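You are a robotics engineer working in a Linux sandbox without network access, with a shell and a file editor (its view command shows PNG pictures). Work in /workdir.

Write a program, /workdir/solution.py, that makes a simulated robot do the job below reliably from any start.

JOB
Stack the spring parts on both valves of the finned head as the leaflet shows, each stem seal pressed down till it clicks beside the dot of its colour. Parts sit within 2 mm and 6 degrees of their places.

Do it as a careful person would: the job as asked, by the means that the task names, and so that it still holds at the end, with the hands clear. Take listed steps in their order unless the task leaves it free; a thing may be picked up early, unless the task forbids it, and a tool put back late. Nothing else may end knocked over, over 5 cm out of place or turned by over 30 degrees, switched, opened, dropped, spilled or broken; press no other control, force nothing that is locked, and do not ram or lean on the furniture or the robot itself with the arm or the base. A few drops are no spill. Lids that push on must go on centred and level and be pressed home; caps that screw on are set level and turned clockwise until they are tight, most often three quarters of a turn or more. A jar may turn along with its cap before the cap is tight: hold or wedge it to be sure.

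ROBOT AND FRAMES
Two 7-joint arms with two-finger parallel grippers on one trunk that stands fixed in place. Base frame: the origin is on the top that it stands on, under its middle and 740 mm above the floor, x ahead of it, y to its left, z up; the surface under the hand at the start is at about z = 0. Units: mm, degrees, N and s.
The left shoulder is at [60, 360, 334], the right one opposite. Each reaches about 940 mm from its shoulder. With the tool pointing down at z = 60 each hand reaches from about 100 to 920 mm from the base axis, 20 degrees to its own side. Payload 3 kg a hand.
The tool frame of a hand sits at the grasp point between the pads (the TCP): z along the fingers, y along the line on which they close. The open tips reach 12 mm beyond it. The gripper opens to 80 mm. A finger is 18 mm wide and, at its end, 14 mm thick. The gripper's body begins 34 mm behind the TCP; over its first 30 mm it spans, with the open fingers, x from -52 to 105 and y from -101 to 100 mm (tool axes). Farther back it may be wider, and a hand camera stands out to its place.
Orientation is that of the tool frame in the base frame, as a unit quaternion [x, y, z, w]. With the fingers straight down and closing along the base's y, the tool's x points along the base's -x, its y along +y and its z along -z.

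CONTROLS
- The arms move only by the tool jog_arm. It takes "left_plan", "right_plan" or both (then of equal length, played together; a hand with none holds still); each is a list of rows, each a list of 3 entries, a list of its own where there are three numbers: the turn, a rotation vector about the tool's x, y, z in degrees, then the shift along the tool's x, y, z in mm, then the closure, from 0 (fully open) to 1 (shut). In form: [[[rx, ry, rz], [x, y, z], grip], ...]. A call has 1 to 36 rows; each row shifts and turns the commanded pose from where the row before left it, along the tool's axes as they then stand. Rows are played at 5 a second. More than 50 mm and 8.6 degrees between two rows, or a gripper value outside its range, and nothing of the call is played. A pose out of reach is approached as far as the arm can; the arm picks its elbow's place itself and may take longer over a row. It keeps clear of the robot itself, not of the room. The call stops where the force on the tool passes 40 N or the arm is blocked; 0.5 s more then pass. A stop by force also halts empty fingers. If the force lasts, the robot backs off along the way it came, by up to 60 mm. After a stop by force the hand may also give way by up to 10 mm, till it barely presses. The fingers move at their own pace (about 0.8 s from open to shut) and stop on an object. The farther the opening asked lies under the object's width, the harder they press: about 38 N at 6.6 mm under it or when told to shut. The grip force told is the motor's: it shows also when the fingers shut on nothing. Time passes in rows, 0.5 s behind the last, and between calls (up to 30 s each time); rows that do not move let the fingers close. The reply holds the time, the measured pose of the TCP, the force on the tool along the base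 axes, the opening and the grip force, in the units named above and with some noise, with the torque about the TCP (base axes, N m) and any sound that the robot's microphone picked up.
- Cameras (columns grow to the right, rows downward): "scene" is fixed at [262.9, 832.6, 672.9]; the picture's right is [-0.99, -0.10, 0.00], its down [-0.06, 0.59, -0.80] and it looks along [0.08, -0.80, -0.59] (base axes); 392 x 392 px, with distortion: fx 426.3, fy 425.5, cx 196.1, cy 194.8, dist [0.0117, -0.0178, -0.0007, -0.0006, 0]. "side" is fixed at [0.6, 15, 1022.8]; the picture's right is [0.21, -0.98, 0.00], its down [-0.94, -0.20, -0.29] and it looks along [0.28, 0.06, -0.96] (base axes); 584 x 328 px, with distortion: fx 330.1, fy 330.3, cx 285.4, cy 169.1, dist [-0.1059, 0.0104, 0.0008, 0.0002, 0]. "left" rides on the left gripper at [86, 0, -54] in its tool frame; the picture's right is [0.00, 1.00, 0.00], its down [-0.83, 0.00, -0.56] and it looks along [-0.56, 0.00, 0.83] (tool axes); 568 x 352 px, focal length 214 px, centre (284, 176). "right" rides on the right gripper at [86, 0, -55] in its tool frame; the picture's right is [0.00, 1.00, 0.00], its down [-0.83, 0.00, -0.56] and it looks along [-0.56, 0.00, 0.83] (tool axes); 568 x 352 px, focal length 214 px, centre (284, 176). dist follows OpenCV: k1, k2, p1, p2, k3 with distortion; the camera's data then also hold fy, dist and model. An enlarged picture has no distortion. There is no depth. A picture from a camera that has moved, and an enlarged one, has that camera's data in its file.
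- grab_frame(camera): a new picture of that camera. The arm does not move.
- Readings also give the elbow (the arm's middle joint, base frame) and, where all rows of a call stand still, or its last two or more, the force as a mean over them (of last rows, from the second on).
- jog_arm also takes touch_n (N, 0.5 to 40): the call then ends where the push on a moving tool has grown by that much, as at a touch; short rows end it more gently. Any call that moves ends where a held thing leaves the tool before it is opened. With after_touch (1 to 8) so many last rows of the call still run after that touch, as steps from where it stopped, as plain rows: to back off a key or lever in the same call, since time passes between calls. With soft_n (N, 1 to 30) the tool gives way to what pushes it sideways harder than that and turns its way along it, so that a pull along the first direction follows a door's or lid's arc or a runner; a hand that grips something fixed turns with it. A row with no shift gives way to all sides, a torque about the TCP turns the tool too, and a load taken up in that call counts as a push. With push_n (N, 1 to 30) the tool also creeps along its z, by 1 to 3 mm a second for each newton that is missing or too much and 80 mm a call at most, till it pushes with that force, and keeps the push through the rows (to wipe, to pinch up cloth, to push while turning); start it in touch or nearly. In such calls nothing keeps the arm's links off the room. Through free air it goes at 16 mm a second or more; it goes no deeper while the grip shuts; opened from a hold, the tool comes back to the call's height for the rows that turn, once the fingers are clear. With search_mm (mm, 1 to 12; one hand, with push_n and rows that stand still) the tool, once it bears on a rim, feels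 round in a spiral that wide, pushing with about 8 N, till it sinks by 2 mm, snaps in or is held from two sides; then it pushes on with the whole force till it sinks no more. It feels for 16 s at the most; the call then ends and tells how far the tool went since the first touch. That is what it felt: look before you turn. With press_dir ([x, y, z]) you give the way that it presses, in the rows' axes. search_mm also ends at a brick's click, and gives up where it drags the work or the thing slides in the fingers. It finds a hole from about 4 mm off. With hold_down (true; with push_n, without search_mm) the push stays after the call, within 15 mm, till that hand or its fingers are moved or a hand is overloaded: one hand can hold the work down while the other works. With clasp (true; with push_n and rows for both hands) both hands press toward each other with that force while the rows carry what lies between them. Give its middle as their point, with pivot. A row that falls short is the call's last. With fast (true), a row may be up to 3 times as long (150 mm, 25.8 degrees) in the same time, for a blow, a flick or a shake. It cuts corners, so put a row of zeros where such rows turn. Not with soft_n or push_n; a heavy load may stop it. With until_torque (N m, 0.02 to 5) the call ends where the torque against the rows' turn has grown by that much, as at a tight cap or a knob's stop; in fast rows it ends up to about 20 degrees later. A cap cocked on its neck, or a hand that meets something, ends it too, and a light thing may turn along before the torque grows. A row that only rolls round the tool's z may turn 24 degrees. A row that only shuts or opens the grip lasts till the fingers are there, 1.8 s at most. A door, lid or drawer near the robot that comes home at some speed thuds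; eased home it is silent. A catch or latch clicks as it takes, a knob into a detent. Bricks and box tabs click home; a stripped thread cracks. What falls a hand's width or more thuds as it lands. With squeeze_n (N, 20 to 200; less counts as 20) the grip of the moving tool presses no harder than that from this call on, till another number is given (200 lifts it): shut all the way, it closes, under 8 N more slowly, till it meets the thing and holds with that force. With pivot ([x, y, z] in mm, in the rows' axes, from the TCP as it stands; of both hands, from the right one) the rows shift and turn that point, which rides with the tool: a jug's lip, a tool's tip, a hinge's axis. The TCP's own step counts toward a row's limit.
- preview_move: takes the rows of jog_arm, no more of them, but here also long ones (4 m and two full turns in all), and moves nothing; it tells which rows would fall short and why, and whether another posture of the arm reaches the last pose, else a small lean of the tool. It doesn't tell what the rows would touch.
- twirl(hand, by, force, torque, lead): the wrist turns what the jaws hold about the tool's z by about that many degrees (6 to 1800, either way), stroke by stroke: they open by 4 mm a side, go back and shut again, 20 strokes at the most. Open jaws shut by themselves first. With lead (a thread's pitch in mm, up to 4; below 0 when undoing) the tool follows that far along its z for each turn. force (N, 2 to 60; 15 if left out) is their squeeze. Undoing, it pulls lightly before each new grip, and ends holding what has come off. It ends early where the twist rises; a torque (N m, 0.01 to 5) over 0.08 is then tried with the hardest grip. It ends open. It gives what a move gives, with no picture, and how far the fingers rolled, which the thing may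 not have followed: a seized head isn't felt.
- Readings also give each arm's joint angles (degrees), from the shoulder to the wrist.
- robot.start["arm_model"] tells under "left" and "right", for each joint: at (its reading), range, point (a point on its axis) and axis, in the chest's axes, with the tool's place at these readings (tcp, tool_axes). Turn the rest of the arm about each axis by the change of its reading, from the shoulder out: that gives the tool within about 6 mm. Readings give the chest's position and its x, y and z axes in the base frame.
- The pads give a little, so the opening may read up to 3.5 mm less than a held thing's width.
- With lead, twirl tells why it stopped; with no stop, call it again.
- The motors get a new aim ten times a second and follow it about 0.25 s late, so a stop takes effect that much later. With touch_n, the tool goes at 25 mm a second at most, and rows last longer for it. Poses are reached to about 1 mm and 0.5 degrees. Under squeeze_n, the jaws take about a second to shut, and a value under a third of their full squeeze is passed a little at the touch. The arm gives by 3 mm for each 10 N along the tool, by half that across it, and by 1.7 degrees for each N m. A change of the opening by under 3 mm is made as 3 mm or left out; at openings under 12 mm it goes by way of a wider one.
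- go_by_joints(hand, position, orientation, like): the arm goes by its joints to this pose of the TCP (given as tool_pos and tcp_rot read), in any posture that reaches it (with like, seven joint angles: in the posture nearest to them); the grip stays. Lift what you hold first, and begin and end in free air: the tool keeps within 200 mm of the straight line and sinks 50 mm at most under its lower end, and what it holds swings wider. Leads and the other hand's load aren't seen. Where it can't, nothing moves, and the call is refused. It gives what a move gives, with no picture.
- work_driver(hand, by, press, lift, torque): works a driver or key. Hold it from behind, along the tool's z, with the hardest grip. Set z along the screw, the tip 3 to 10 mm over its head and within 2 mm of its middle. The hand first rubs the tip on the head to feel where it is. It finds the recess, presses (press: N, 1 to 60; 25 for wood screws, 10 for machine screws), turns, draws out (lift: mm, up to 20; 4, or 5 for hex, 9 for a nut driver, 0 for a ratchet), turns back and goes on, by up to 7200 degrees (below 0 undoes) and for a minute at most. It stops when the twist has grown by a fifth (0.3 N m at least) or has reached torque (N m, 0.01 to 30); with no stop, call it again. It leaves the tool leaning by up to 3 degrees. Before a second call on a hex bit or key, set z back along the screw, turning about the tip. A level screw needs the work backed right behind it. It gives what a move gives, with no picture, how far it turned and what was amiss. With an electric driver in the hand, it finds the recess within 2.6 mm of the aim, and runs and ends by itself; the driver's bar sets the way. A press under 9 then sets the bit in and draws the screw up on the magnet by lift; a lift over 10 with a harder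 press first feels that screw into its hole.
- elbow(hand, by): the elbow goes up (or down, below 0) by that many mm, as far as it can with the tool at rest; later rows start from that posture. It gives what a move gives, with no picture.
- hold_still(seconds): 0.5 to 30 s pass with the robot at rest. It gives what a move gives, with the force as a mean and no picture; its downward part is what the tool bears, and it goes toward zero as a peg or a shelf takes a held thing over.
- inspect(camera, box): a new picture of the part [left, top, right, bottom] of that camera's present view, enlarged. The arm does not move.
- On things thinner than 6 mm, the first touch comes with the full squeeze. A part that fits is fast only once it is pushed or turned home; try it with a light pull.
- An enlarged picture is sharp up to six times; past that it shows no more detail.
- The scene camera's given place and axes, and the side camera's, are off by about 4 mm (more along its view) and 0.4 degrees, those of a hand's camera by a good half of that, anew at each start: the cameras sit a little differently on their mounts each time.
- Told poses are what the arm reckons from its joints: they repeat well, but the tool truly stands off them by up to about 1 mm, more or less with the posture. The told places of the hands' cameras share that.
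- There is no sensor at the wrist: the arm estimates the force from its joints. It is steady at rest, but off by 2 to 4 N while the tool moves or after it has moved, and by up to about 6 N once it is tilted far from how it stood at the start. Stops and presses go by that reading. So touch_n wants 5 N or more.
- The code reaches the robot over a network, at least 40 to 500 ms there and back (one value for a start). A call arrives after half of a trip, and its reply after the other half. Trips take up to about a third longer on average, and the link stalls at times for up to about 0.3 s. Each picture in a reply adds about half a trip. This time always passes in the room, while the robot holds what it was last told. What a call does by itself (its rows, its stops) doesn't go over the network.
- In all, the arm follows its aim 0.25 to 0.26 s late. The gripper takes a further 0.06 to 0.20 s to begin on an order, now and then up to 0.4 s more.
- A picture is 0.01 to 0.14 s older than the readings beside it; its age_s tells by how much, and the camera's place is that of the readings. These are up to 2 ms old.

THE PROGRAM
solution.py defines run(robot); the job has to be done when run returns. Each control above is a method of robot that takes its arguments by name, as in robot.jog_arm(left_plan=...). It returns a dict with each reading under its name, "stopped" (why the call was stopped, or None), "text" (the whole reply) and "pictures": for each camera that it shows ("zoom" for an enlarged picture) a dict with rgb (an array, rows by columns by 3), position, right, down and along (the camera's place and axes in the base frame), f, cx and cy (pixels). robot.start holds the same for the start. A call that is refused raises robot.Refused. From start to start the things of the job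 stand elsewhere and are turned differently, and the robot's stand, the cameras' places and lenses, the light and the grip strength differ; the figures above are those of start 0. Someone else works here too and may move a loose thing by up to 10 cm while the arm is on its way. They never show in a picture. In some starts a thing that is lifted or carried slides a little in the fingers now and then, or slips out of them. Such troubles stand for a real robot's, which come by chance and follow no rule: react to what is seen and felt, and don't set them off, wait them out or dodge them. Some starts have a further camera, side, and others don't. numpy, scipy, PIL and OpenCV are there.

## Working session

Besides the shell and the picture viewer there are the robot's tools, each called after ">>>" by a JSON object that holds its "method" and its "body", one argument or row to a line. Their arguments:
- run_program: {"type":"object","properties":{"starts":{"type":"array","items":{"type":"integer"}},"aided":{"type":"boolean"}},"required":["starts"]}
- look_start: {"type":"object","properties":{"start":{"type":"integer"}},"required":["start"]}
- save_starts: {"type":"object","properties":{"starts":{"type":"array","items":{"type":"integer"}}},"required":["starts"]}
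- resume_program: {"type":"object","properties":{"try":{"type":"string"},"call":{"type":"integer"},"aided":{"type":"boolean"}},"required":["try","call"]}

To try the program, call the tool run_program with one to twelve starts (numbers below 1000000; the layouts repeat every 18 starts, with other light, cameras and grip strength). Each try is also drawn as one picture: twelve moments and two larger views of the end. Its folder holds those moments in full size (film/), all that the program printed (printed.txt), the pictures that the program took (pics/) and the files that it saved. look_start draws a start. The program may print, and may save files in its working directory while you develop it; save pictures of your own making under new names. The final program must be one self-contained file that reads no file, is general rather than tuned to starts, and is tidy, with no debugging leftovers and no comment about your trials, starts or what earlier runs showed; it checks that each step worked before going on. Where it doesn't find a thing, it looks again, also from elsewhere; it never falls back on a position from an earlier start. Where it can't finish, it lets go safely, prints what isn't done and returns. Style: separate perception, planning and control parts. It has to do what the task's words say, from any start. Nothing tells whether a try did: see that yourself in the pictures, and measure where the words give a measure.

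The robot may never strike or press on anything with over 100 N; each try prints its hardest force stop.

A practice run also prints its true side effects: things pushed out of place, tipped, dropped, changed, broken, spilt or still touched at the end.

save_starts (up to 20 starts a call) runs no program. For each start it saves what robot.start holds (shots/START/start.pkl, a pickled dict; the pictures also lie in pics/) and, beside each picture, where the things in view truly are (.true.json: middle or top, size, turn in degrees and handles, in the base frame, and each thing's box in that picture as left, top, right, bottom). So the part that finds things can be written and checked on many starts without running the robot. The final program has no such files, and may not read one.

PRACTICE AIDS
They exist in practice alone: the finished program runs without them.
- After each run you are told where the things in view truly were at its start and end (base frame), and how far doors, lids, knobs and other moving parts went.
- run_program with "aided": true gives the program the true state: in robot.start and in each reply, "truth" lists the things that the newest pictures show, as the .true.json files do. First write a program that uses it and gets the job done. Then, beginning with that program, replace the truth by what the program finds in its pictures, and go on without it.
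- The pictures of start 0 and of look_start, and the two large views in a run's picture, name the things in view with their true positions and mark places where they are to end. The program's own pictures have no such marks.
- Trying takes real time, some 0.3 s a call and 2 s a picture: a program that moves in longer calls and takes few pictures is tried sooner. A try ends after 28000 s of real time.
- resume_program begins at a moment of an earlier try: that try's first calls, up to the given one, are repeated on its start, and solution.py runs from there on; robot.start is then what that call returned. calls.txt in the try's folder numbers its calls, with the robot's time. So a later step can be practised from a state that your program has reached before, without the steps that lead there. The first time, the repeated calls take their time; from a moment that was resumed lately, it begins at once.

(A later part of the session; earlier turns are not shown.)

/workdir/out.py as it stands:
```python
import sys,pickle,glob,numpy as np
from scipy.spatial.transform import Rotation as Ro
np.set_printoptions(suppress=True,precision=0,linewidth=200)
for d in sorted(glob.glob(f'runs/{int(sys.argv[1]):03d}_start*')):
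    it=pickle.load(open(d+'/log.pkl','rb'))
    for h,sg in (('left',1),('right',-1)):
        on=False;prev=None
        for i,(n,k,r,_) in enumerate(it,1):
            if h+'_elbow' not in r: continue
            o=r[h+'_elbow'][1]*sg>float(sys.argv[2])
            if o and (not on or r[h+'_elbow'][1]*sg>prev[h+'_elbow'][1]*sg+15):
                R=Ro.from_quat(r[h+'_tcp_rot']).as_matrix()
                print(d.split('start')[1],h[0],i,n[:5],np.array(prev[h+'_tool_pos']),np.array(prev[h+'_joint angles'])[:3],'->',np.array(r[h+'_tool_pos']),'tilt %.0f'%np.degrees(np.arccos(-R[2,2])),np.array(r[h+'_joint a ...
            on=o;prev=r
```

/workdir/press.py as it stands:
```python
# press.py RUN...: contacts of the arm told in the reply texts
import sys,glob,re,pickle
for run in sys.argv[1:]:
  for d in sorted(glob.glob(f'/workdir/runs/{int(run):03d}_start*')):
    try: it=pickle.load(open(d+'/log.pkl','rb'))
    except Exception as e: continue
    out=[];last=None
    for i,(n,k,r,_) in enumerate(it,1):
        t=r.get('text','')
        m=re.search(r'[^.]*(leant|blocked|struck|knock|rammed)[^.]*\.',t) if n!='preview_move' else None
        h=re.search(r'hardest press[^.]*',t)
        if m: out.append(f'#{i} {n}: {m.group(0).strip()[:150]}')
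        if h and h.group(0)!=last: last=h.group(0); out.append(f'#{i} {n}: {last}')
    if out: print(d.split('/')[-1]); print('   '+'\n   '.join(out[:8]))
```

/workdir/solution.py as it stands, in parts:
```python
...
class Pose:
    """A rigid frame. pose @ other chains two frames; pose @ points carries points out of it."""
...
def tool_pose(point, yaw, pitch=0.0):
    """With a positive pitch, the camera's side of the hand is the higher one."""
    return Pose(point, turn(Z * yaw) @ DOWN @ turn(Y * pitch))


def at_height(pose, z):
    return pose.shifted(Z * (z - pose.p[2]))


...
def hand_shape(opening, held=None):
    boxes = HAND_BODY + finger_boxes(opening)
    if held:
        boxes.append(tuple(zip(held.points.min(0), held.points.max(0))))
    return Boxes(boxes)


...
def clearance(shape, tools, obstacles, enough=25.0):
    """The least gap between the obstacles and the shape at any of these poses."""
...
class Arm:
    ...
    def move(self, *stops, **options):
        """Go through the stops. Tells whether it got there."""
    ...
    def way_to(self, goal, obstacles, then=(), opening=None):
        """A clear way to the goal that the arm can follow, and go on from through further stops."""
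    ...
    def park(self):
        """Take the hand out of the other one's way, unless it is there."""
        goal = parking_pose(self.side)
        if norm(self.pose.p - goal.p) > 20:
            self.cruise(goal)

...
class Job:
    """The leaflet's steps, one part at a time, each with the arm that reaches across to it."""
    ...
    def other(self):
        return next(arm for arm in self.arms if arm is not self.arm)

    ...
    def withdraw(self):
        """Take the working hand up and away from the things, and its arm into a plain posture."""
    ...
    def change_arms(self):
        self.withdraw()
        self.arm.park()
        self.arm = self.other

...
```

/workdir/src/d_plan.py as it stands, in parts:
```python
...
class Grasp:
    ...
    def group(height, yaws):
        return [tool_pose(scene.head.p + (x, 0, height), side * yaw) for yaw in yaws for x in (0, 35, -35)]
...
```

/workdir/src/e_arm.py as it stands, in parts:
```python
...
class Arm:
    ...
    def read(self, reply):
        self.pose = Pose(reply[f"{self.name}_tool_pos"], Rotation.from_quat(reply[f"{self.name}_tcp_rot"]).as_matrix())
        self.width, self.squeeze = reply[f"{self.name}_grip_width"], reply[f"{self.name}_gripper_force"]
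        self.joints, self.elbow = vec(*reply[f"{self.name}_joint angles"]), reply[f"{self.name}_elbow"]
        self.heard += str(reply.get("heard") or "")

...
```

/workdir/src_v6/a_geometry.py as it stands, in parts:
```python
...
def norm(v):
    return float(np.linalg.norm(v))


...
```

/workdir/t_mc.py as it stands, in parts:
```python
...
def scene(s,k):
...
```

>>> {"method": "run_program", "body": {
  "starts": [14,0,11,7,9,13,5,16]
}}

```text
start 14: the program ran to its end; ended at 1536 s after 1196 calls; force stops 0; side effects: none; picture: runs/050_start14/film.png
truly, at the start (base frame, mm): finned head middle [185.0, 61.0, 54.0], turned 74.0 degrees; spring seat middle [227.0, 206.0, 16.0], turned -91.0 degrees; inner spring middle [232.0, -202.0, 23.0], turned -59.0 degrees; outer spring middle [267.0, -262.0, 25.0], turned -59.0 degrees; spring retainer middle [230.0, 316.0, 16.0], turned -91.0 degrees; spring seat middle [283.0, 205.0, 16.0], turned -91.0 degrees; inner spring middle [280.0, -174.0, 23.0], turned -59.0 degrees; outer spring middle [315.0, -234.0, 25.0], turned -59.0 degrees; spring retainer middle [286.0, 315.0, 16.0], turned -91.0 degrees; green stem seal middle [229.0, 261.0, 11.0], turned -91.0 degrees; red stem seal middle [285.0, 260.0, 11.0], turned -91.0 degrees; spring leaflet middle [515.0, 98.0, 133.0], turned -87.0 degrees; seal tray middle [257.0, 261.0, 9.0], turned -91.0 degrees; spring tray middle [273.0, -218.0, 8.0], turned -59.0 degrees
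truly, at the end (base frame, mm): finned head middle [185.0, 61.0, 54.0], turned 74.0 degrees; spring seat middle [193.0, 89.0, 61.0], turned -91.0 degrees; inner spring middle [232.0, -202.0, 23.0], turned -59.0 degrees; outer spring middle [267.0, -262.0, 25.0], turned -59.0 degrees; spring retainer middle [230.0, 316.0, 16.0], turned -91.0 degrees; spring seat middle [178.0, 33.0, 61.0], turned -134.0 degrees; inner spring middle [280.0, -174.0, 23.0], turned -59.0 degrees; outer spring middle [315.0, -234.0, 25.0], turned -59.0 degrees; spring retainer middle [286.0, 315.0, 16.0], turned -91.0 degrees; green stem seal middle [177.0, 189.0, 7.0], turned -75.0 degrees; red stem seal middle [193.0, 89.0, 71.0], turned -89.0 degrees; spring leaflet middle [515.0, 98.0, 133.0], turned -87.0 degrees; spring tray middle [273.0, -218.0, 8.0], turned -59.0 degrees; seal tray middle [256.0, 260.0, 9.0], turned -91.0 degrees
Looking again: the spring seat slipped out of the fingers
Looking again: the green stem seal slipped out of the fingers
Looking again: no hand can get at the green stem seal
Looking again: the green stem seal can't be found
Looking again: no hand can get at the green stem seal
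Looking again: the green stem seal can't be found
Looking again: no hand can get at the green stem seal
Looking again: the green stem seal can't be found
Looking again: no hand can get at the green stem seal
Looking again: the green stem seal can't be found
Looking again: no hand can get at the green stem seal
Looking again: the green stem seal can't be found
Looking again: no hand can get at the green stem seal
Giving up: the green stem seal can't be brought home. Not done: green stem seal by the green dot, inner spring by the red dot, inner spring by the green dot, outer spring by the red dot, outer spring by the green dot, spring retainer by the red dot, spring retainer by the green dot

start 0: the program ran to its end; ended at 799 s after 574 calls; force stops 0; side effects: none; picture: runs/050_start0/film.png
truly, at the start (base frame, mm): finned head middle [193.0, 26.0, 54.0], turned 162.0 degrees; spring seat middle [222.0, 205.0, 16.0], turned -90.0 degrees; inner spring middle [229.0, -141.0, 23.0], turned -98.0 degrees; outer spring middle [220.0, -210.0, 25.0], turned -98.0 degrees; spring retainer middle [222.0, 315.0, 16.0], turned -90.0 degrees; spring seat middle [278.0, 205.0, 16.0], turned -90.0 degrees; inner spring middle [285.0, -149.0, 23.0], turned -98.0 degrees; outer spring middle [275.0, -218.0, 25.0], turned -98.0 degrees; spring retainer middle [278.0, 315.0, 16.0], turned -90.0 degrees; green stem seal middle [222.0, 260.0, 11.0], turned -90.0 degrees; red stem seal middle [278.0, 260.0, 11.0], turned -90.0 degrees; spring leaflet middle [516.0, 94.0, 133.0], turned -73.0 degrees; seal tray middle [250.0, 260.0, 9.0], turned -90.0 degrees
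truly, at the end (base frame, mm): finned head middle [192.0, 26.0, 54.0], turned 162.0 degrees; spring seat middle [165.0, 35.0, 61.0], turned -108.0 degrees; inner spring middle [165.0, 34.0, 81.0], turned -68.0 degrees; outer spring middle [165.0, 34.0, 81.0], turned -37.0 degrees; spring retainer middle [165.0, 35.0, 99.0], turned -75.0 degrees; spring seat middle [219.0, 17.0, 61.0], turned -15.0 degrees; inner spring middle [219.0, 16.0, 81.0], turned 15.0 degrees; outer spring middle [219.0, 16.0, 81.0], turned -142.0 degrees; spring retainer middle [219.0, 16.0, 99.0], turned -60.0 degrees; green stem seal middle [220.0, 17.0, 71.0], turned -76.0 degrees; red stem seal middle [164.0, 34.0, 71.0], turned -75.0 degrees; spring leaflet middle [516.0, 94.0, 133.0], turned -73.0 degrees; spring tray middle [252.0, -180.0, 8.0], turned -98.0 degrees; seal tray middle [250.0, 261.0, 9.0], turned -90.0 degrees
Looking again: the spring seat slipped out of the fingers
Looking again: the inner spring slipped out of the fingers
Looking again: the spring retainer slipped out of the fingers

start 11: the program ran to its end; ended at 1301 s after 767 calls; force stops 1, the hardest at 40 N; side effects: none; picture: runs/050_start11/film.png
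truly, at the start (base frame, mm): finned head middle [326.0, -25.0, 54.0], turned 31.0 degrees; spring seat middle [261.0, 157.0, 16.0], turned -92.0 degrees; inner spring middle [272.0, -199.0, 23.0], turned -110.0 degrees; outer spring middle [249.0, -265.0, 25.0], turned -110.0 degrees; spring retainer middle [265.0, 267.0, 16.0], turned -92.0 degrees; spring seat middle [317.0, 155.0, 16.0], turned -92.0 degrees; inner spring middle [325.0, -218.0, 23.0], turned -110.0 degrees; outer spring middle [301.0, -284.0, 25.0], turned -110.0 degrees; spring retainer middle [321.0, 265.0, 16.0], turned -92.0 degrees; green stem seal middle [263.0, 212.0, 11.0], turned -92.0 degrees; red stem seal middle [319.0, 210.0, 11.0], turned -92.0 degrees; spring leaflet middle [561.0, 57.0, 133.0], turned -87.0 degrees; seal tray middle [291.0, 211.0, 9.0], turned -92.0 degrees; spring tray middle [287.0, -242.0, 8.0], turned -110.0 degrees
truly, at the end (base frame, mm): finned head middle [323.0, -27.0, 54.0], turned 31.0 degrees; spring seat middle [298.0, -41.0, 61.0], turned -12.0 degrees; inner spring middle [348.0, -11.0, 81.0], turned -170.0 degrees; outer spring middle [348.0, -11.0, 81.0], turned -109.0 degrees; spring retainer middle [298.0, -41.0, 99.0], turned -94.0 degrees; spring seat middle [348.0, -11.0, 61.0], turned -63.0 degrees; inner spring middle [298.0, -42.0, 81.0], turned -106.0 degrees; outer spring middle [298.0, -41.0, 81.0], turned -94.0 degrees; spring retainer middle [348.0, -11.0, 99.0], turned -92.0 degrees; green stem seal middle [298.0, -41.0, 71.0], turned -91.0 degrees; red stem seal middle [348.0, -12.0, 71.0], turned -92.0 degrees; spring leaflet middle [561.0, 57.0, 133.0], turned -87.0 degrees; seal tray middle [291.0, 211.0, 9.0], turned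 -92.0 degrees; spring tray middle [287.0, -241.0, 8.0], turned -109.0 degrees
Looking again: the spring seat slipped out of the fingers
Looking again: the spring seat slipped out of the fingers
Looking again: the spring seat slipped out of the fingers
Looking again: the inner spring slipped out of the fingers
Looking again: the inner spring isn't where it was
Looking again: the inner spring slipped out of the fingers

start 7: the program ran to its end; ended at 1293 s after 852 calls; force stops 0; side effects: none; picture: runs/050_start7/film.png
truly, at the start (base frame, mm): finned head middle [282.0, -105.0, 54.0], turned 3.0 degrees; spring seat middle [272.0, 55.0, 16.0], turned -90.0 degrees; inner spring middle [260.0, -275.0, 23.0], turned -94.0 degrees; outer spring middle [255.0, -344.0, 25.0], turned -94.0 degrees; spring retainer middle [272.0, 165.0, 16.0], turned -90.0 degrees; spring seat middle [328.0, 55.0, 16.0], turned -90.0 degrees; inner spring middle [316.0, -279.0, 23.0], turned -94.0 degrees; outer spring middle [311.0, -348.0, 25.0], turned -94.0 degrees; spring retainer middle [328.0, 165.0, 16.0], turned -90.0 degrees; green stem seal middle [272.0, 110.0, 11.0], turned -90.0 degrees; red stem seal middle [328.0, 110.0, 11.0], turned -90.0 degrees; spring leaflet middle [521.0, -174.0, 133.0], turned -83.0 degrees; spring tray middle [285.0, -311.0, 8.0], turned -94.0 degrees; seal tray middle [300.0, 110.0, 9.0], turned -90.0 degrees
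truly, at the end (base frame, mm): finned head middle [281.0, -103.0, 54.0], turned 3.0 degrees; spring seat middle [310.0, -101.0, 61.0], turned -90.0 degrees; inner spring middle [311.0, -102.0, 81.0], turned -95.0 degrees; outer spring middle [311.0, -101.0, 81.0], turned -94.0 degrees; spring retainer middle [311.0, -102.0, 99.0], turned -90.0 degrees; spring seat middle [252.0, -105.0, 61.0], turned -89.0 degrees; inner spring middle [252.0, -105.0, 81.0], turned -95.0 degrees; outer spring middle [252.0, -105.0, 81.0], turned 107.0 degrees; spring retainer middle [252.0, -105.0, 99.0], turned -107.0 degrees; green stem seal middle [252.0, -105.0, 71.0], turned -64.0 degrees; red stem seal middle [310.0, -102.0, 71.0], turned -46.0 degrees; seal tray middle [299.0, 109.0, 9.0], turned -90.0 degrees; spring leaflet middle [521.0, -174.0, 133.0], turned -83.0 degrees
Looking again: the spring seat slipped out of the fingers
Looking again: the red stem seal slipped out of the fingers
Looking again: the red stem seal isn't where it was
Looking again: the green stem seal slipped out of the fingers
Looking again: the inner spring slipped out of the fingers
Looking again: the outer spring slipped out of the fingers
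Looking again: the outer spring slipped out of the fingers
Looking again: the spring retainer slipped out of the fingers
Looking again: the fingers missed the spring retainer

start 9: the program ran to its end; ended at 359 s after 360 calls; force stops 0; side effects: none; picture: runs/050_start9/film.png
truly, at the start (base frame, mm): finned head middle [171.0, -98.0, 54.0], turned -166.0 degrees; spring seat middle [222.0, 55.0, 16.0], turned -90.0 degrees; inner spring middle [225.0, -312.0, 23.0], turned -101.0 degrees; outer spring middle [212.0, -381.0, 25.0], turned -101.0 degrees; spring retainer middle [222.0, 165.0, 16.0], turned -90.0 degrees; spring seat middle [278.0, 55.0, 16.0], turned -90.0 degrees; inner spring middle [280.0, -323.0, 23.0], turned -101.0 degrees; outer spring middle [267.0, -392.0, 25.0], turned -101.0 degrees; spring retainer middle [278.0, 165.0, 16.0], turned -90.0 degrees; green stem seal middle [222.0, 110.0, 11.0], turned -90.0 degrees; red stem seal middle [278.0, 110.0, 11.0], turned -90.0 degrees; spring leaflet middle [541.0, -98.0, 133.0], turned -86.0 degrees; spring tray middle [246.0, -352.0, 8.0], turned -101.0 degrees
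truly, at the end (base frame, mm): finned head middle [91.0, -150.0, 54.0], turned -166.0 degrees; spring seat middle [222.0, 55.0, 16.0], turned -90.0 degrees; inner spring middle [225.0, -312.0, 23.0], turned -101.0 degrees; outer spring middle [212.0, -381.0, 25.0], turned -101.0 degrees; spring retainer middle [222.0, 165.0, 16.0], turned -90.0 degrees; spring seat middle [278.0, 55.0, 16.0], turned -90.0 degrees; inner spring middle [280.0, -323.0, 23.0], turned -101.0 degrees; outer spring middle [267.0, -392.0, 25.0], turned -101.0 degrees; spring retainer middle [278.0, 165.0, 16.0], turned -90.0 degrees; green stem seal middle [222.0, 110.0, 11.0], turned -90.0 degrees; red stem seal middle [278.0, 110.0, 11.0], turned -90.0 degrees; seal tray middle [250.0, 110.0, 9.0], turned -90.0 degrees; spring leaflet middle [541.0, -98.0, 133.0], turned -86.0 degrees
Looking again: the head isn't where it was
Looking again: the head can't be found
Looking again: the head can't be found
Looking again: the head can't be found
Looking again: the head can't be found
Looking again: the head can't be found
Looking again: the head can't be found
Looking again: the head can't be found
Looking again: the head can't be found
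Looking again: the head can't be found
Looking again: the head can't be found
Looking again: the head can't be found
Giving up: the spring seat can't be brought home. Not done: spring seat by the red dot, spring seat by the green dot, red stem seal by the red dot, green stem seal by the green dot, inner spring by the red dot, inner spring by the green dot, outer spring by the red dot, outer spring by the green dot, spring retainer by the red dot, spring retainer by the green dot

start 13: the program ran to its end; ended at 1443 s after 1098 calls; force stops 0; side effects: none; picture: runs/050_start13/film.png
truly, at the start (base frame, mm): finned head middle [185.0, -19.0, 54.0], turned -90.0 degrees; spring seat middle [222.0, 155.0, 16.0], turned -90.0 degrees; inner spring middle [199.0, -207.0, 23.0], turned -92.0 degrees; outer spring middle [196.0, -277.0, 25.0], turned -92.0 degrees; spring retainer middle [222.0, 265.0, 16.0], turned -90.0 degrees; spring seat middle [278.0, 155.0, 16.0], turned -90.0 degrees; inner spring middle [255.0, -210.0, 23.0], turned -92.0 degrees; outer spring middle [252.0, -280.0, 25.0], turned -92.0 degrees; spring retainer middle [278.0, 265.0, 16.0], turned -90.0 degrees; spring leaflet middle [477.0, -84.0, 133.0], turned -84.0 degrees; seal tray middle [250.0, 210.0, 9.0], turned -90.0 degrees
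truly, at the end (base frame, mm): finned head middle [185.0, -19.0, 54.0], turned -90.0 degrees; spring seat middle [186.0, -20.0, 61.0], turned -62.0 degrees; inner spring middle [199.0, -207.0, 23.0], turned -92.0 degrees; outer spring middle [196.0, -277.0, 25.0], turned -92.0 degrees; spring retainer middle [222.0, 265.0, 16.0], turned -90.0 degrees; spring seat middle [185.0, -48.0, 62.0], turned 179.0 degrees; inner spring middle [255.0, -210.0, 23.0], turned -92.0 degrees; outer spring middle [252.0, -280.0, 25.0], turned -92.0 degrees; spring retainer middle [278.0, 265.0, 16.0], turned -90.0 degrees; green stem seal middle [222.0, 210.0, 11.0], turned -90.0 degrees; red stem seal middle [278.0, 210.0, 11.0], turned -90.0 degrees; spring leaflet middle [477.0, -84.0, 133.0], turned -84.0 degrees; seal tray middle [250.0, 210.0, 9.0], turned -90.0 degrees; spring tray middle [226.0, -244.0, 8.0], turned -92.0 degrees
Looking again: the spring seat slipped out of the fingers
Looking again: the spring seat slipped out of the fingers
Looking again: the spring seat isn't seen in its place
Looking again: the spring seat slipped out of the fingers
Looking again: the spring seat doesn't go on
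Looking again: the spring seat doesn't go on
Looking again: the spring seat slipped out of the fingers
Looking again: the spring seat isn't seen in its place
Looking again: the fingers missed the spring seat
Looking again: no hand can get at the spring seat
Looking again: no hand can get at the spring seat
Looking again: no hand can get at the spring seat
Looking again: no hand can get at the spring seat
Looking again: no hand can get at the spring seat
Looking again: no hand can get at the spring seat
Looking again: no hand can get at the spring seat
Looking again: no hand can get at the spring seat
Looking again: no hand can get at the spring seat
Looking again: no hand can get at the spring seat
Looking again: no hand can get at the spring seat
Looking again: no hand can get at the spring seat
Giving up: the spring seat can't be brought home. Not done: spring seat by the green dot, red stem seal by the red dot, green stem seal by the green dot, inner spring by the red dot, inner spring by the green dot, outer spring by the red dot, outer spring by the green dot, spring retainer by the red dot, spring retainer by the green dot

start 5: the program ran to its end; ended at 1072 s after 621 calls; force stops 0; side effects: none; picture: runs/050_start5/film.png
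truly, at the start (base frame, mm): finned head middle [310.0, 2.0, 54.0], turned 107.0 degrees; spring seat middle [272.0, 155.0, 16.0], turned -90.0 degrees; inner spring middle [247.0, -188.0, 23.0], turned -87.0 degrees; outer spring middle [251.0, -258.0, 25.0], turned -87.0 degrees; spring retainer middle [272.0, 265.0, 16.0], turned -90.0 degrees; spring seat middle [328.0, 155.0, 16.0], turned -90.0 degrees; inner spring middle [303.0, -185.0, 23.0], turned -87.0 degrees; outer spring middle [307.0, -255.0, 25.0], turned -87.0 degrees; spring retainer middle [328.0, 265.0, 16.0], turned -90.0 degrees; green stem seal middle [272.0, 210.0, 11.0], turned -90.0 degrees; red stem seal middle [328.0, 210.0, 11.0], turned -90.0 degrees; spring leaflet middle [565.0, -86.0, 133.0], turned -92.0 degrees; seal tray middle [300.0, 210.0, 9.0], turned -90.0 degrees; spring tray middle [277.0, -222.0, 8.0], turned -87.0 degrees
truly, at the end (base frame, mm): finned head middle [310.0, 2.0, 54.0], turned 107.0 degrees; spring seat middle [318.0, -26.0, 61.0], turned 166.0 degrees; inner spring middle [318.0, -26.0, 81.0], turned -134.0 degrees; outer spring middle [317.0, -26.0, 81.0], turned -43.0 degrees; spring retainer middle [318.0, -26.0, 99.0], turned -61.0 degrees; spring seat middle [301.0, 29.0, 61.0], turned -151.0 degrees; inner spring middle [301.0, 30.0, 81.0], turned -89.0 degrees; outer spring middle [301.0, 30.0, 81.0], turned -118.0 degrees; spring retainer middle [301.0, 30.0, 99.0], turned -91.0 degrees; green stem seal middle [318.0, -26.0, 71.0], turned -59.0 degrees; spring leaflet middle [565.0, -86.0, 133.0], turned -92.0 degrees; seal tray middle [300.0, 210.0, 9.0], turned -90.0 degrees; spring tray middle [277.0, -222.0, 8.0], turned -87.0 degrees
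Looking again: the spring seat slipped out of the fingers
Looking again: the fingers missed the spring seat
Looking again: the green stem seal slipped out of the fingers
Looking again: the inner spring slipped out of the fingers
Looking again: the spring retainer slipped out of the fingers

start 16: the program ran to its end; ended at 1104 s after 811 calls; force stops 0; side effects: none; picture: runs/050_start16/film.png
truly, at the start (base frame, mm): finned head middle [335.0, -38.0, 54.0], turned -170.0 degrees; spring seat middle [278.0, 148.0, 16.0], turned -80.0 degrees; inner spring middle [275.0, -236.0, 23.0], turned -69.0 degrees; outer spring middle [300.0, -301.0, 25.0], turned -69.0 degrees; spring retainer middle [258.0, 256.0, 16.0], turned -80.0 degrees; spring seat middle [333.0, 158.0, 16.0], turned -80.0 degrees; inner spring middle [327.0, -215.0, 23.0], turned -69.0 degrees; outer spring middle [352.0, -280.0, 25.0], turned -69.0 degrees; spring retainer middle [313.0, 266.0, 16.0], turned -80.0 degrees; green stem seal middle [268.0, 202.0, 11.0], turned -80.0 degrees; red stem seal middle [323.0, 212.0, 11.0], turned -80.0 degrees; spring leaflet middle [572.0, 51.0, 133.0], turned -89.0 degrees; spring tray middle [313.0, -258.0, 8.0], turned -69.0 degrees; seal tray middle [296.0, 207.0, 9.0], turned -80.0 degrees
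truly, at the end (base frame, mm): finned head middle [380.0, 27.0, 54.0], turned -172.0 degrees; spring seat middle [409.0, 31.0, 61.0], turned -79.0 degrees; inner spring middle [409.0, 31.0, 81.0], turned 17.0 degrees; outer spring middle [409.0, 32.0, 81.0], turned -38.0 degrees; spring retainer middle [409.0, 31.0, 99.0], turned -76.0 degrees; spring seat middle [352.0, 23.0, 61.0], turned -77.0 degrees; inner spring middle [352.0, 23.0, 81.0], turned -58.0 degrees; outer spring middle [352.0, 23.0, 81.0], turned -71.0 degrees; spring retainer middle [352.0, 23.0, 99.0], turned -158.0 degrees; green stem seal middle [409.0, 31.0, 71.0], turned -80.0 degrees; red stem seal middle [352.0, 23.0, 71.0], turned -79.0 degrees; spring leaflet middle [572.0, 51.0, 133.0], turned -89.0 degrees; seal tray middle [292.0, 205.0, 9.0], turned -81.0 degrees; spring tray middle [313.0, -258.0, 8.0], turned -68.0 degrees
Looking again: the head isn't where it was
Looking again: the inner spring slipped out of the fingers
Looking again: the inner spring slipped out of the fingers
Looking again: the outer spring slipped out of the fingers
Looking again: the spring retainer slipped out of the fingers
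Looking again: the spring retainer slipped out of the fingers
Looking again: the right hand was stopped on its way
Looking again: the spring retainer slipped out of the fingers
```

```bash
cd /workdir && head -n 60 runs/050_start9/trace.txt; grep -n "def head_guesses" -B2 -A40 src/c_fit.py; ls runs/050_start9/pics | head -30; python press.py 50; python out.py 50 500
```

```text
STEP spring seat red #2 t [2.5]
 survey left #6
   #11 head OK s 0.88 [173.53 -98.53  53.21] -165.69 px 2.3
   #15 head OK s 0.91 [174.54 -98.25  54.1 ] -165.71 px 2.6
   #19 head OK s 0.87 [168.6  -97.2   54.19] -165.62 px 2.6
   #23 head no s 0.06 [155.72 -98.33  55.23] -161.20 px 2.7
!! MISHAP #23 the head isn't where it was
 survey left #27
   #32 head no s 0.22 [ 236.69 -323.55   58.04] 14.38 px 2.0
   #33 head no s 0.31 [299.91 126.84  58.4 ] -89.86 px 2.6
   #34 head no s 0.24 [ 250.62 -331.65   57.64] -19.36 px 2.0
   #35 head no s 0.17 [ 148.7  -170.74   57.03] -175.64 px 2.1
   #41 head no s 0.22 [ 155.85 -162.68   58.56] -154.72 px 1.7
   #46 head no s 0.34 [301.97 102.97  58.99] -93.04 px 2.1
   #47 head no s 0.24 [ 249.77 -341.65   56.61] -18.10 px 2.3
   #52 head no s 0.21 [ 273.36 -329.1    57.26] -44.58 px 1.8
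   #57 head no s 0.23 [ 232.3  -318.22   58.8 ] 17.77 px 2.0
!! MISHAP #57 the head can't be found
 survey left #60
   #70 head no s 0.29 [299.71 146.62  58.17] -89.19 px 2.7
   #75 head no s 0.22 [ 239.16 -340.36   57.04] -7.18 px 2.3
   #76 head no s 0.34 [301.73 102.74  59.17] -93.06 px 2.1
   #81 head no s 0.18 [ 268.   -324.92   57.36] -41.32 px 1.8
   #86 head no s 0.22 [ 234.32 -383.78   56.14] 176.77 px 1.8
!! MISHAP #86 the head can't be found
 survey left #89
   #103 head no s 0.23 [ 298.98 -346.11   56.49] -104.54 px 2.4
   #104 head no s 0.24 [ 240.77 -338.45   57.54] -10.43 px 2.3
   #105 head no s 0.33 [301.9  103.06  59.3 ] -93.04 px 2.1
   #110 head no s 0.21 [ 270.32 -319.62   57.75] -42.62 px 1.8
   #111 head no s 0.30 [310.49 124.69  58.13] -91.47 px 2.4
!! MISHAP #115 the head can't be found
 survey left #118
   #123 head no s 0.30 [299.37 127.74  57.47] -88.64 px 2.6
   #124 head no s 0.24 [ 239.73 -320.01   58.38] 12.10 px 2.0
   #125 head no s 0.23 [ 196.58 -313.89   57.97] 71.10 px 1.9
   #139 head no s 0.20 [ 270.13 -328.76   57.66] -40.00 px 1.8
   #140 head no s 0.30 [ 207.39 -303.32   57.86] 80.77 px 1.7
   #145 head no s 0.30 [295.21 124.39  58.56] -92.02 px 2.6
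!! MISHAP #145 the head can't be found
 survey left #148
   #153 head no s 0.31 [299.74 126.73  58.48] -89.83 px 2.6
   #163 head no s 0.34 [301.85 103.28  58.87] -93.16 px 2.1
   #164 head no s 0.22 [ 239.3  -339.78   57.55] -7.39 px 2.3
   #169 head no s 0.31 [309.45 125.53  57.39] -89.59 px 2.4
   #170 head no s 0.19 [ 273.82 -328.76   57.87] -45.06 px 1.8
   #175 head no s 0.23 [ 230.63 -324.69   58.84] 14.64 px 1.9
!! MISHAP #175 the head can't be found
 survey left #178
   #183 head no s 0.25 [ 239.62 -321.01   58.53] 12.90 px 2.0
   #184 head no s 0.23 [ 249.91 -332.99   56.83] -19.77 px 2.0
   #194 head no s 0.33 [302.01 103.02  58.88] -93.32 px 2.1
   #195 head no s 0.24 [ 249.88 -341.25   57.52] -17.75 px 2.3
   #200 head no s 0.31 [310.55 124.41  58.23] -91.85 px 2.4
   #201 head no s 0.26 [ 260.1  -324.39   59.07] -26.50 px 1.7
!! MISHAP #205 the head can't be found
 survey left #208
   #213 head no s 0.25 [ 237.81 -318.82   58.4 ] 14.34 px 2.0
   #223 head no s 0.33 [301.8  102.95  58.75] -93.31 px 2.1
   #228 head no s 0.26 [ 256.31 -313.32   57.49] 81.03 px 1.8
404-
405-
406:def head_guesses(view, leaflet):
407-    """Poses of the head from pairs of a red and a green spot that lie as far apart as its dots."""
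408-    plan = Map(view, DECK_Z)
409-    spots = [zip(*plan.spots(view.likeness(SEALS[colour]), 5.3, leaflet, 12)) for colour in ("red", "green")]
410-    pairs = []
411-    for (red, a), (green, b) in product(*spots):
412-        misfit = abs(norm(red - green) - norm(DOTS["red"] - DOTS["green"]))
413-        if misfit < 6:
414-            frame = turn(Z * bearing(red - green))
415-            middle = (red + green) / 2 - frame @ (DOTS["red"] + DOTS["green"]) / 2
416-            pairs.append((min(a, b) / (1 + (misfit / 4) ** 2), Pose(middle, frame)))
417-    return [pose for _, pose in sorted(pairs, key=lambda pair: -pair[0])]
418-
419-
420-def fit_head(view, guess, reach, height_doubt):
421-    guesses = [guess.turned(Z * angle) for angle in np.arange(-0.6 * reach, 0.6 * reach + 0.1, 1.5)]
422-    fit = locate(HEAD, guesses, view, reach, leeway((20, 20, height_doubt), 0.01), tries=2)
423-    return fit.pose if fit.score > 0.45 else None
424-
425-
426-def tray_guesses(tray, parts):
427-    """Poses of the tray that have parts on pegs of their kinds; first those that have the most."""
428-    seats = [(part.pose.p * (1, 1, 0), slot) for part in parts for slot, kinds in tray.slots
429-             if part.kind in kinds and part.pose.lean < 5]
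430-    guesses = []
431-    for (a, slot_a), (b, slot_b) in combinations(seats, 2):
432-        if norm(a - b) > 40 and abs(norm(a - b) - norm(slot_a - slot_b)) < 3:
433-            frame = turn(Z * (bearing(b - a) - bearing(slot_b - slot_a)))
434-            guesses.append(Pose((a + b - frame @ (slot_a + slot_b)) / 2, frame))
435-    return sorted(guesses, key=lambda pose: sum(min(norm(pose @ slot - place), 5) for place, slot in seats))
436-
437-
438-def calibrate(sightings):
439-    """Where a hand's camera truly sits, from sightings (view, head) of the head standing still.
440-
441-    Gives the correction to the told camera pose, and how far in mm the sightings still disagree.
442-    """
443-    dots = np.array(list(DOTS.values()))
444-    seen = [(view, view.project(head @ dots), view.scale(head.p)) for view, head in sightings]
445-
446-    def misfits(x):
000_left.json
000_left.png
000_right.json
000_right.png
000_scene.json
000_scene.png
000_side.json
000_side.png
011_left.json
011_left.png
012_zoom.json
012_zoom.png
017_zoom.json
017_zoom.png
022_zoom.json
022_zoom.png
027_zoom.json
027_zoom.png
036_left.json
036_left.png
037_zoom.json
037_zoom.png
039_zoom.json
039_zoom.png
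040_zoom.json
040_zoom.png
041_zoom.json
041_zoom.png
047_left.json
047_left.png
14 l 704 jog_a [218.  78. 219.] [-99.  31. 155.] -> [259. 124. 269.] tilt 9 [-96.  44. 142. 161. -20.  64.  36.] [ 92. 539. 605.]
14 l 707 jog_a [258. 124. 269.] [-116.   38.  162.] -> [300. 170. 320.] tilt 14 [-109.   43.  147.  152.  -12.   76.   51.] [ 48. 532. 611.]
14 l 717 jog_a [300. 170. 320.] [-128.   38.  163.] -> [300. 153. 259.] tilt 9 [-104.   40.  141.  159.  -19.   62.   26.] [ 73. 521. 618.]
14 l 1047 jog_a [218.  78. 217.] [-103.   30.  160.] -> [258. 124. 268.] tilt 9 [-100.   42.  146.  161.  -17.   63.   33.] [ 79. 528. 613.]
14 l 1050 jog_a [259. 124. 269.] [-111.   38.  157.] -> [300. 171. 319.] tilt 14 [-108.   44.  145.  153.  -13.   76.   52.] [ 52. 537. 609.]
14 l 1060 jog_a [300. 171. 319.] [-127.   38.  162.] -> [299. 154. 258.] tilt 9 [-103.   41.  140.  160.  -20.   62.   27.] [ 75. 527. 614.]
```

View /workdir/runs/050_start9/film.png

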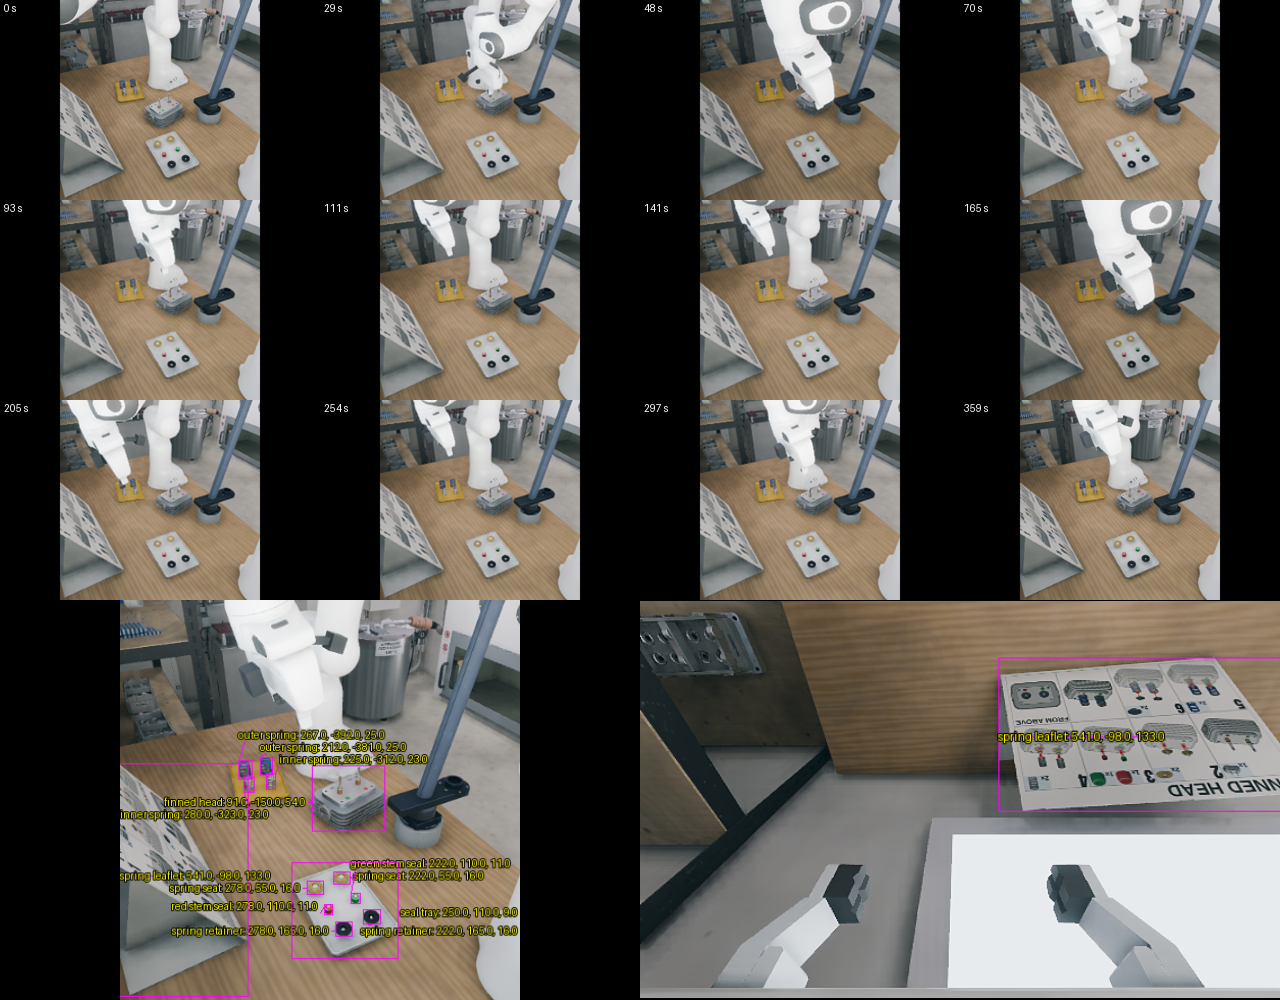

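```bash
cd /workdir && grep -n "^class Map" -A62 src/c_fit.py; grep -n "^def find_leaflet" -A32 src/c_fit.py;  grep -n "^def likely_spots" -A22 src/c_fit.py
```

```text
328:class Map:
329-    """A view laid out on a level plane, in cells of CELL mm."""
330-
331-    CELL = 2.0
332-    XS, YS = np.arange(60, 600, CELL), np.arange(-520, 520, CELL)
333-
334-    def __init__(self, view, z):
335-        x, y = np.meshgrid(self.XS, self.YS, indexing="ij")
336-        self.view, self.points = view, np.dstack([x, y, np.full_like(x, z)])
337-        self.uv = view.project(self.points)
338-        self.seen = view.shows(self.uv)
339-
340-    def spots(self, cue, radius, leaflet, count):
341-        """The places, in front of the leaflet, where the cue, an image, is stronger than all around them."""
342-        blurred = cv2.GaussianBlur(np.maximum(sample(cue, self.uv), 0), (0, 0), 0.45 * radius / self.CELL)
343-        reach = int((1.6 * radius + 6) / self.CELL)
344-        ring = cv2.circle(np.zeros((2 * reach + 1,) * 2, np.uint8), (reach, reach), reach, 1)
345-        contrast = blurred - cv2.dilate(blurred, ring)
346-        peaks = (contrast == cv2.dilate(contrast, np.ones_like(ring))) & (contrast > 0.015) & self.seen
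347-        peaks &= ~on_leaflet(self.view, self.points, leaflet)
348-        order = np.argsort(-contrast[peaks])[:count]
349-        return self.points[peaks][order], contrast[peaks][order]
350-
351-
352-def on_leaflet(view, points, leaflet):
353-    """Which points are in line with the leaflet's drawings, which look like the parts."""
354-    eye, rays = leaflet.inv() @ view.camera.p, (points - view.camera.p) @ leaflet.R
355-    normal = np.cross(LEAFLET_TOP, Y)
356-    hits = eye - rays * ((eye @ normal) / np.minimum(rays @ normal, -1e-6))[..., None]
357-    return (hits[..., 2] > 14) & (np.abs(hits[..., 1]) < LEAFLET_WIDTH / 2 + 8) & (rays @ normal < 0)
358-
359-
360-def on_head(view, points, head):
361-    """Which points are in line with the head."""
362-    levels = [head.inv() @ view.on_level(view.project(points), z) for z in (points[:, 2:], DECK_Z - 8)]
363-    return np.any([np.all(np.abs(q[:, :2]) < (68, 53), 1) for q in levels], 0)
364-
365-
366-def likely_spots(view, cue, kind, head, leaflet, known):
367-    """Where the cue hints at a part of this kind, on the table or on the head, other than the known parts."""
368-    spots, _ = Map(view, kind.stock_z).spots(cue, kind.shape.radius, leaflet, 16)
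369-    spots = spots[~hidden(spots, view.camera.p, view.screens)]
370-    raised = view.on_level(view.project(spots), DECK_Z + kind.shape.height / 2)
371-    spots = np.where(on_head(view, spots, head)[:, None], raised, spots)
372-    return [spot for spot, ray in zip(spots, unit(spots - view.camera.p))
373-            if all(norm(np.cross(part.pose.p - spot, ray)) > 0.9 * part.kind.shape.extent for part in known)]
374-
375-
376-def leaflet_scores(view, table, frame, feet, margin):
377-    """For each place of the leaflet's foot: is the table's colour before it and beside it, and none on it?"""
378-    def share(ups, alongs):
379-        points = np.array([up * (unit(LEAFLET_TOP) if up > 0 else X) + along * Y for up, along in product(ups, alongs)])
380-        uv = view.project(feet[:, None] + points @ frame.T)
381-        seen = view.shows(uv)
382-        cols, rows = np.rint(uv * seen[..., None]).astype(int).transpose(2, 0, 1)
383-        return np.where(seen, table[rows, cols], 0.5).mean(1)
384-
385-    half = LEAFLET_WIDTH / 2
386-    across = np.linspace(margin - half, half - margin, 21)
387-    ends = share([margin, 20], [-half - margin, half + margin])
388-    return share([-margin], across) + ends - 2 * share([margin, 40, 80], across) - share([20, 40], across[::20])
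389-
390-
391:def find_leaflet(view):
392-    """The pose of the leaflet's front foot, or None."""
393-    plan = Map(view, 0.0)
394-    warmth = view.colours[..., 0] + view.colours[..., 1]
395-    table = np.clip(4 * warmth / np.median(sample(warmth, plan.uv)[plan.seen]) - 2, 0, 1)
396-    feet, angles = plan.points[::4, ::8].reshape(-1, 3), np.arange(-45, 46, 3)
397-    for margin in (12, 6, 3):
398-        scores = np.array([leaflet_scores(view, table, turn(Z * angle), feet, margin) for angle in angles])
399-        row, col = np.unravel_index(scores.argmax(), scores.shape)
400-        steps = np.linspace(-1, 1, 9) * margin
401-        best = Fit(Pose(feet[col], turn(Z * angles[row])), scores[row, col])
402-        feet, angles = best.pose.p + grid(steps, steps, [0]), angles[row] + steps / 4
403-    return best.pose if best.score > 1.5 else None
404-
405-
406-def head_guesses(view, leaflet):
407-    """Poses of the head from pairs of a red and a green spot that lie as far apart as its dots."""
408-    plan = Map(view, DECK_Z)
409-    spots = [zip(*plan.spots(view.likeness(SEALS[colour]), 5.3, leaflet, 12)) for colour in ("red", "green")]
410-    pairs = []
411-    for (red, a), (green, b) in product(*spots):
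412-        misfit = abs(norm(red - green) - norm(DOTS["red"] - DOTS["green"]))
413-        if misfit < 6:
414-            frame = turn(Z * bearing(red - green))
415-            middle = (red + green) / 2 - frame @ (DOTS["red"] + DOTS["green"]) / 2
416-            pairs.append((min(a, b) / (1 + (misfit / 4) ** 2), Pose(middle, frame)))
417-    return [pose for _, pose in sorted(pairs, key=lambda pair: -pair[0])]
418-
419-
420-def fit_head(view, guess, reach, height_doubt):
421-    guesses = [guess.turned(Z * angle) for angle in np.arange(-0.6 * reach, 0.6 * reach + 0.1, 1.5)]
422-    fit = locate(HEAD, guesses, view, reach, leeway((20, 20, height_doubt), 0.01), tries=2)
423-    return fit.pose if fit.score > 0.45 else None
366:def likely_spots(view, cue, kind, head, leaflet, known):
367-    """Where the cue hints at a part of this kind, on the table or on the head, other than the known parts."""
368-    spots, _ = Map(view, kind.stock_z).spots(cue, kind.shape.radius, leaflet, 16)
369-    spots = spots[~hidden(spots, view.camera.p, view.screens)]
370-    raised = view.on_level(view.project(spots), DECK_Z + kind.shape.height / 2)
371-    spots = np.where(on_head(view, spots, head)[:, None], raised, spots)
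372-    return [spot for spot, ray in zip(spots, unit(spots - view.camera.p))
373-            if all(norm(np.cross(part.pose.p - spot, ray)) > 0.9 * part.kind.shape.extent for part in known)]
374-
375-
376-def leaflet_scores(view, table, frame, feet, margin):
377-    """For each place of the leaflet's foot: is the table's colour before it and beside it, and none on it?"""
378-    def share(ups, alongs):
379-        points = np.array([up * (unit(LEAFLET_TOP) if up > 0 else X) + along * Y for up, along in product(ups, alongs)])
380-        uv = view.project(feet[:, None] + points @ frame.T)
381-        seen = view.shows(uv)
382-        cols, rows = np.rint(uv * seen[..., None]).astype(int).transpose(2, 0, 1)
383-        return np.where(seen, table[rows, cols], 0.5).mean(1)
384-
385-    half = LEAFLET_WIDTH / 2
386-    across = np.linspace(margin - half, half - margin, 21)
387-    ends = share([margin, 20], [-half - margin, half + margin])
388-    return share([-margin], across) + ends - 2 * share([margin, 40, 80], across) - share([20, 40], across[::20])
```

View /workdir/runs/050_start9/pics/036_left.png

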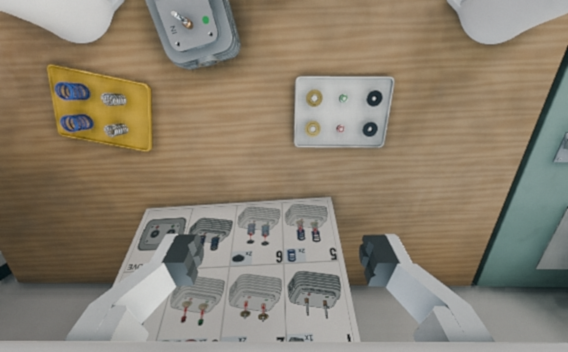

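```bash
cd /workdir && ls runs/050_start9; head -n 45 runs/050_start9/calls.txt | cut -c1-150; grep -l "isn't where it was" runs/0[2-5]*/printed.txt | wc -l; python - <<'E'
import glob,re,numpy as np
np.set_printoptions(suppress=True,precision=0)
for f in sorted(glob.glob('/workdir/runs/*/trace.txt')):
    P=[(m.group(1),np.array([float(x) for x in m.group(2).split()])) for m in re.finditer(r'#(\d+) head OK s [0-9.]+ \[([^\]]+)\]',open(f).read())]
    out=[f'#{b[0]} {a[1][:2]}->{b[1][:2]}' for a,b in zip(P,P[1:]) if np.linalg.norm((a[1]-b[1])[:2])>20]
    if out: print(f.split('/')[-2],out)
E
```

```text
calls.txt
film
film.png
fits.pkl
log.pkl
pics
printed.txt
solution.py
trace.txt
1 1.1 s jog_arm
2 2.5 s jog_arm
3 4.0 s jog_arm
4 4.3 s preview_move
5 6.5 s jog_arm
6 7.9 s hold_still
7 8.2 s preview_move
8 9.3 s jog_arm
9 10.7 s hold_still
10 11.1 s grab_frame
11 13.2 s inspect
12 13.9 s preview_move
13 15.5 s jog_arm
14 16.9 s hold_still
15 17.2 s inspect
16 17.9 s preview_move
17 23.1 s jog_arm
18 24.6 s hold_still
19 24.9 s inspect
20 25.5 s preview_move
21 27.1 s jog_arm
22 28.5 s hold_still
23 28.8 s inspect
24 30.3 s jog_arm
25 30.6 s preview_move
26 36.3 s jog_arm
27 37.7 s hold_still
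28 38.0 s preview_move
29 39.0 s jog_arm
30 40.5 s hold_still
31 40.8 s grab_frame
32 42.7 s inspect
33 43.3 s inspect
34 44.1 s inspect
35 44.7 s inspect
36 45.3 s preview_move
37 46.6 s jog_arm
38 47.8 s jog_arm
39 49.2 s hold_still
40 49.5 s grab_frame
41 50.0 s inspect
42 50.6 s preview_move
43 53.2 s jog_arm
44 54.7 s hold_still
45 55.1 s grab_frame
19
029_start1 ['#31 [287.  -3.]->[225.   9.]']
033_start15 ['#63 [332. -40.]->[280. -15.]']
037_start101 ['#32 [324. -24.]->[369.   7.]']
037_start112 ['#32 [264.  -9.]->[301. -73.]']
039_start134 ['#32 [258.  11.]->[319. -31.]']
050_start16 ['#32 [335. -39.]->[380.  27.]']
```

```bash
cd /workdir && cat > t_reach.py <<'E'

def run(robot):
    job=Job(robot)
    for a in job.arms: a.move(at_height(a.aim,420))
    job.scene.leaflet=Pose((470,0,0))
    job.other.park(); job.withdraw()
    if sum(robot.start['left_tool_pos'])%2<99 and robot.start['left_tool_pos'][1]!=428.1: job.change_arms(); job.withdraw()
    a=job.arm; s=a.side
    obstacles=job.scene.obstacles()
    f=open('o.txt','w'); print(a.name,file=f)
    for x in (40,70,100,130,160):
        for y in range(-230,231,40):
            out=''
            for yaw in range(-30,211,30):
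                over,home=tool_pose((x,y*s,125),s*yaw),tool_pose((x,y*s,70),s*yaw)
                if clearance(hand_shape(40),[over,home],obstacles,8)<1.5: out+='m'; continue
                out+='#' if a.way_to(over,obstacles,[home],40) else '.'
            print('%4d:'%y+out,end=' ',file=f)
        print(' x',x,file=f)
    f.close()
E
cat src/[a-f]_*.py t_reach.py > solution.py; python -c "import solution"
```

```text
(no output)
```

>>> {"method": "run_program", "body": {
  "starts": [0,4]
}}

```text
start 0: the program ran to its end; ended at 96 s after 574 calls; force stops 0; side effects: none; picture: runs/051_start0/film.png
truly, at the start (base frame, mm): finned head middle [193.0, 26.0, 54.0], turned 162.0 degrees; spring seat middle [222.0, 205.0, 16.0], turned -90.0 degrees; inner spring middle [229.0, -141.0, 23.0], turned -98.0 degrees; outer spring middle [220.0, -210.0, 25.0], turned -98.0 degrees; spring retainer middle [222.0, 315.0, 16.0], turned -90.0 degrees; spring seat middle [278.0, 205.0, 16.0], turned -90.0 degrees; inner spring middle [285.0, -149.0, 23.0], turned -98.0 degrees; outer spring middle [275.0, -218.0, 25.0], turned -98.0 degrees; spring retainer middle [278.0, 315.0, 16.0], turned -90.0 degrees; green stem seal middle [222.0, 260.0, 11.0], turned -90.0 degrees; red stem seal middle [278.0, 260.0, 11.0], turned -90.0 degrees; spring leaflet middle [516.0, 94.0, 133.0], turned -73.0 degrees; seal tray middle [250.0, 260.0, 9.0], turned -90.0 degrees
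truly, at the end (base frame, mm): finned head middle [193.0, 26.0, 54.0], turned 162.0 degrees; spring seat middle [222.0, 205.0, 16.0], turned -90.0 degrees; inner spring middle [229.0, -141.0, 23.0], turned -98.0 degrees; outer spring middle [220.0, -210.0, 25.0], turned -98.0 degrees; spring retainer middle [222.0, 315.0, 16.0], turned -90.0 degrees; spring seat middle [278.0, 205.0, 16.0], turned -90.0 degrees; inner spring middle [285.0, -149.0, 23.0], turned -98.0 degrees; outer spring middle [275.0, -218.0, 25.0], turned -98.0 degrees; spring retainer middle [278.0, 315.0, 16.0], turned -90.0 degrees; green stem seal middle [222.0, 260.0, 11.0], turned -90.0 degrees; red stem seal middle [278.0, 260.0, 11.0], turned -90.0 degrees; spring leaflet middle [516.0, 94.0, 133.0], turned -73.0 degrees; spring tray middle [252.0, -180.0, 8.0], turned -98.0 degrees; seal tray middle [250.0, 260.0, 9.0], turned -90.0 degrees

start 4: the program ran to its end; ended at 92 s after 591 calls; force stops 0; side effects: none; picture: runs/051_start4/film.png
truly, at the start (base frame, mm): finned head middle [261.0, -9.0, 54.0], turned -10.0 degrees; spring seat middle [272.0, 155.0, 16.0], turned -90.0 degrees; inner spring middle [284.0, -232.0, 23.0], turned -79.0 degrees; outer spring middle [297.0, -301.0, 25.0], turned -79.0 degrees; spring retainer middle [272.0, 265.0, 16.0], turned -90.0 degrees; spring seat middle [328.0, 155.0, 16.0], turned -90.0 degrees; inner spring middle [339.0, -221.0, 23.0], turned -79.0 degrees; outer spring middle [352.0, -290.0, 25.0], turned -79.0 degrees; spring retainer middle [328.0, 265.0, 16.0], turned -90.0 degrees; green stem seal middle [272.0, 210.0, 11.0], turned -90.0 degrees; red stem seal middle [328.0, 210.0, 11.0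], turned -90.0 degrees; spring leaflet middle [574.0, 79.0, 133.0], turned -87.0 degrees; seal tray middle [300.0, 210.0, 9.0], turned -90.0 degrees
truly, at the end (base frame, mm): finned head middle [261.0, -9.0, 54.0], turned -10.0 degrees; spring seat middle [272.0, 155.0, 16.0], turned -90.0 degrees; inner spring middle [284.0, -232.0, 23.0], turned -79.0 degrees; outer spring middle [297.0, -301.0, 25.0], turned -79.0 degrees; spring retainer middle [272.0, 265.0, 16.0], turned -90.0 degrees; spring seat middle [328.0, 155.0, 16.0], turned -90.0 degrees; inner spring middle [339.0, -221.0, 23.0], turned -79.0 degrees; outer spring middle [352.0, -290.0, 25.0], turned -79.0 degrees; spring retainer middle [328.0, 265.0, 16.0], turned -90.0 degrees; green stem seal middle [272.0, 210.0, 11.0], turned -90.0 degrees; red stem seal middle [328.0, 210.0, 11.0], turned -90.0 degrees; spring leaflet middle [574.0, 79.0, 133.0], turned -87.0 degrees; seal tray middle [300.0, 210.0, 9.0], turned -90.0 degrees; spring tray middle [318.0, -261.0, 8.0], turned -79.0 degrees
```

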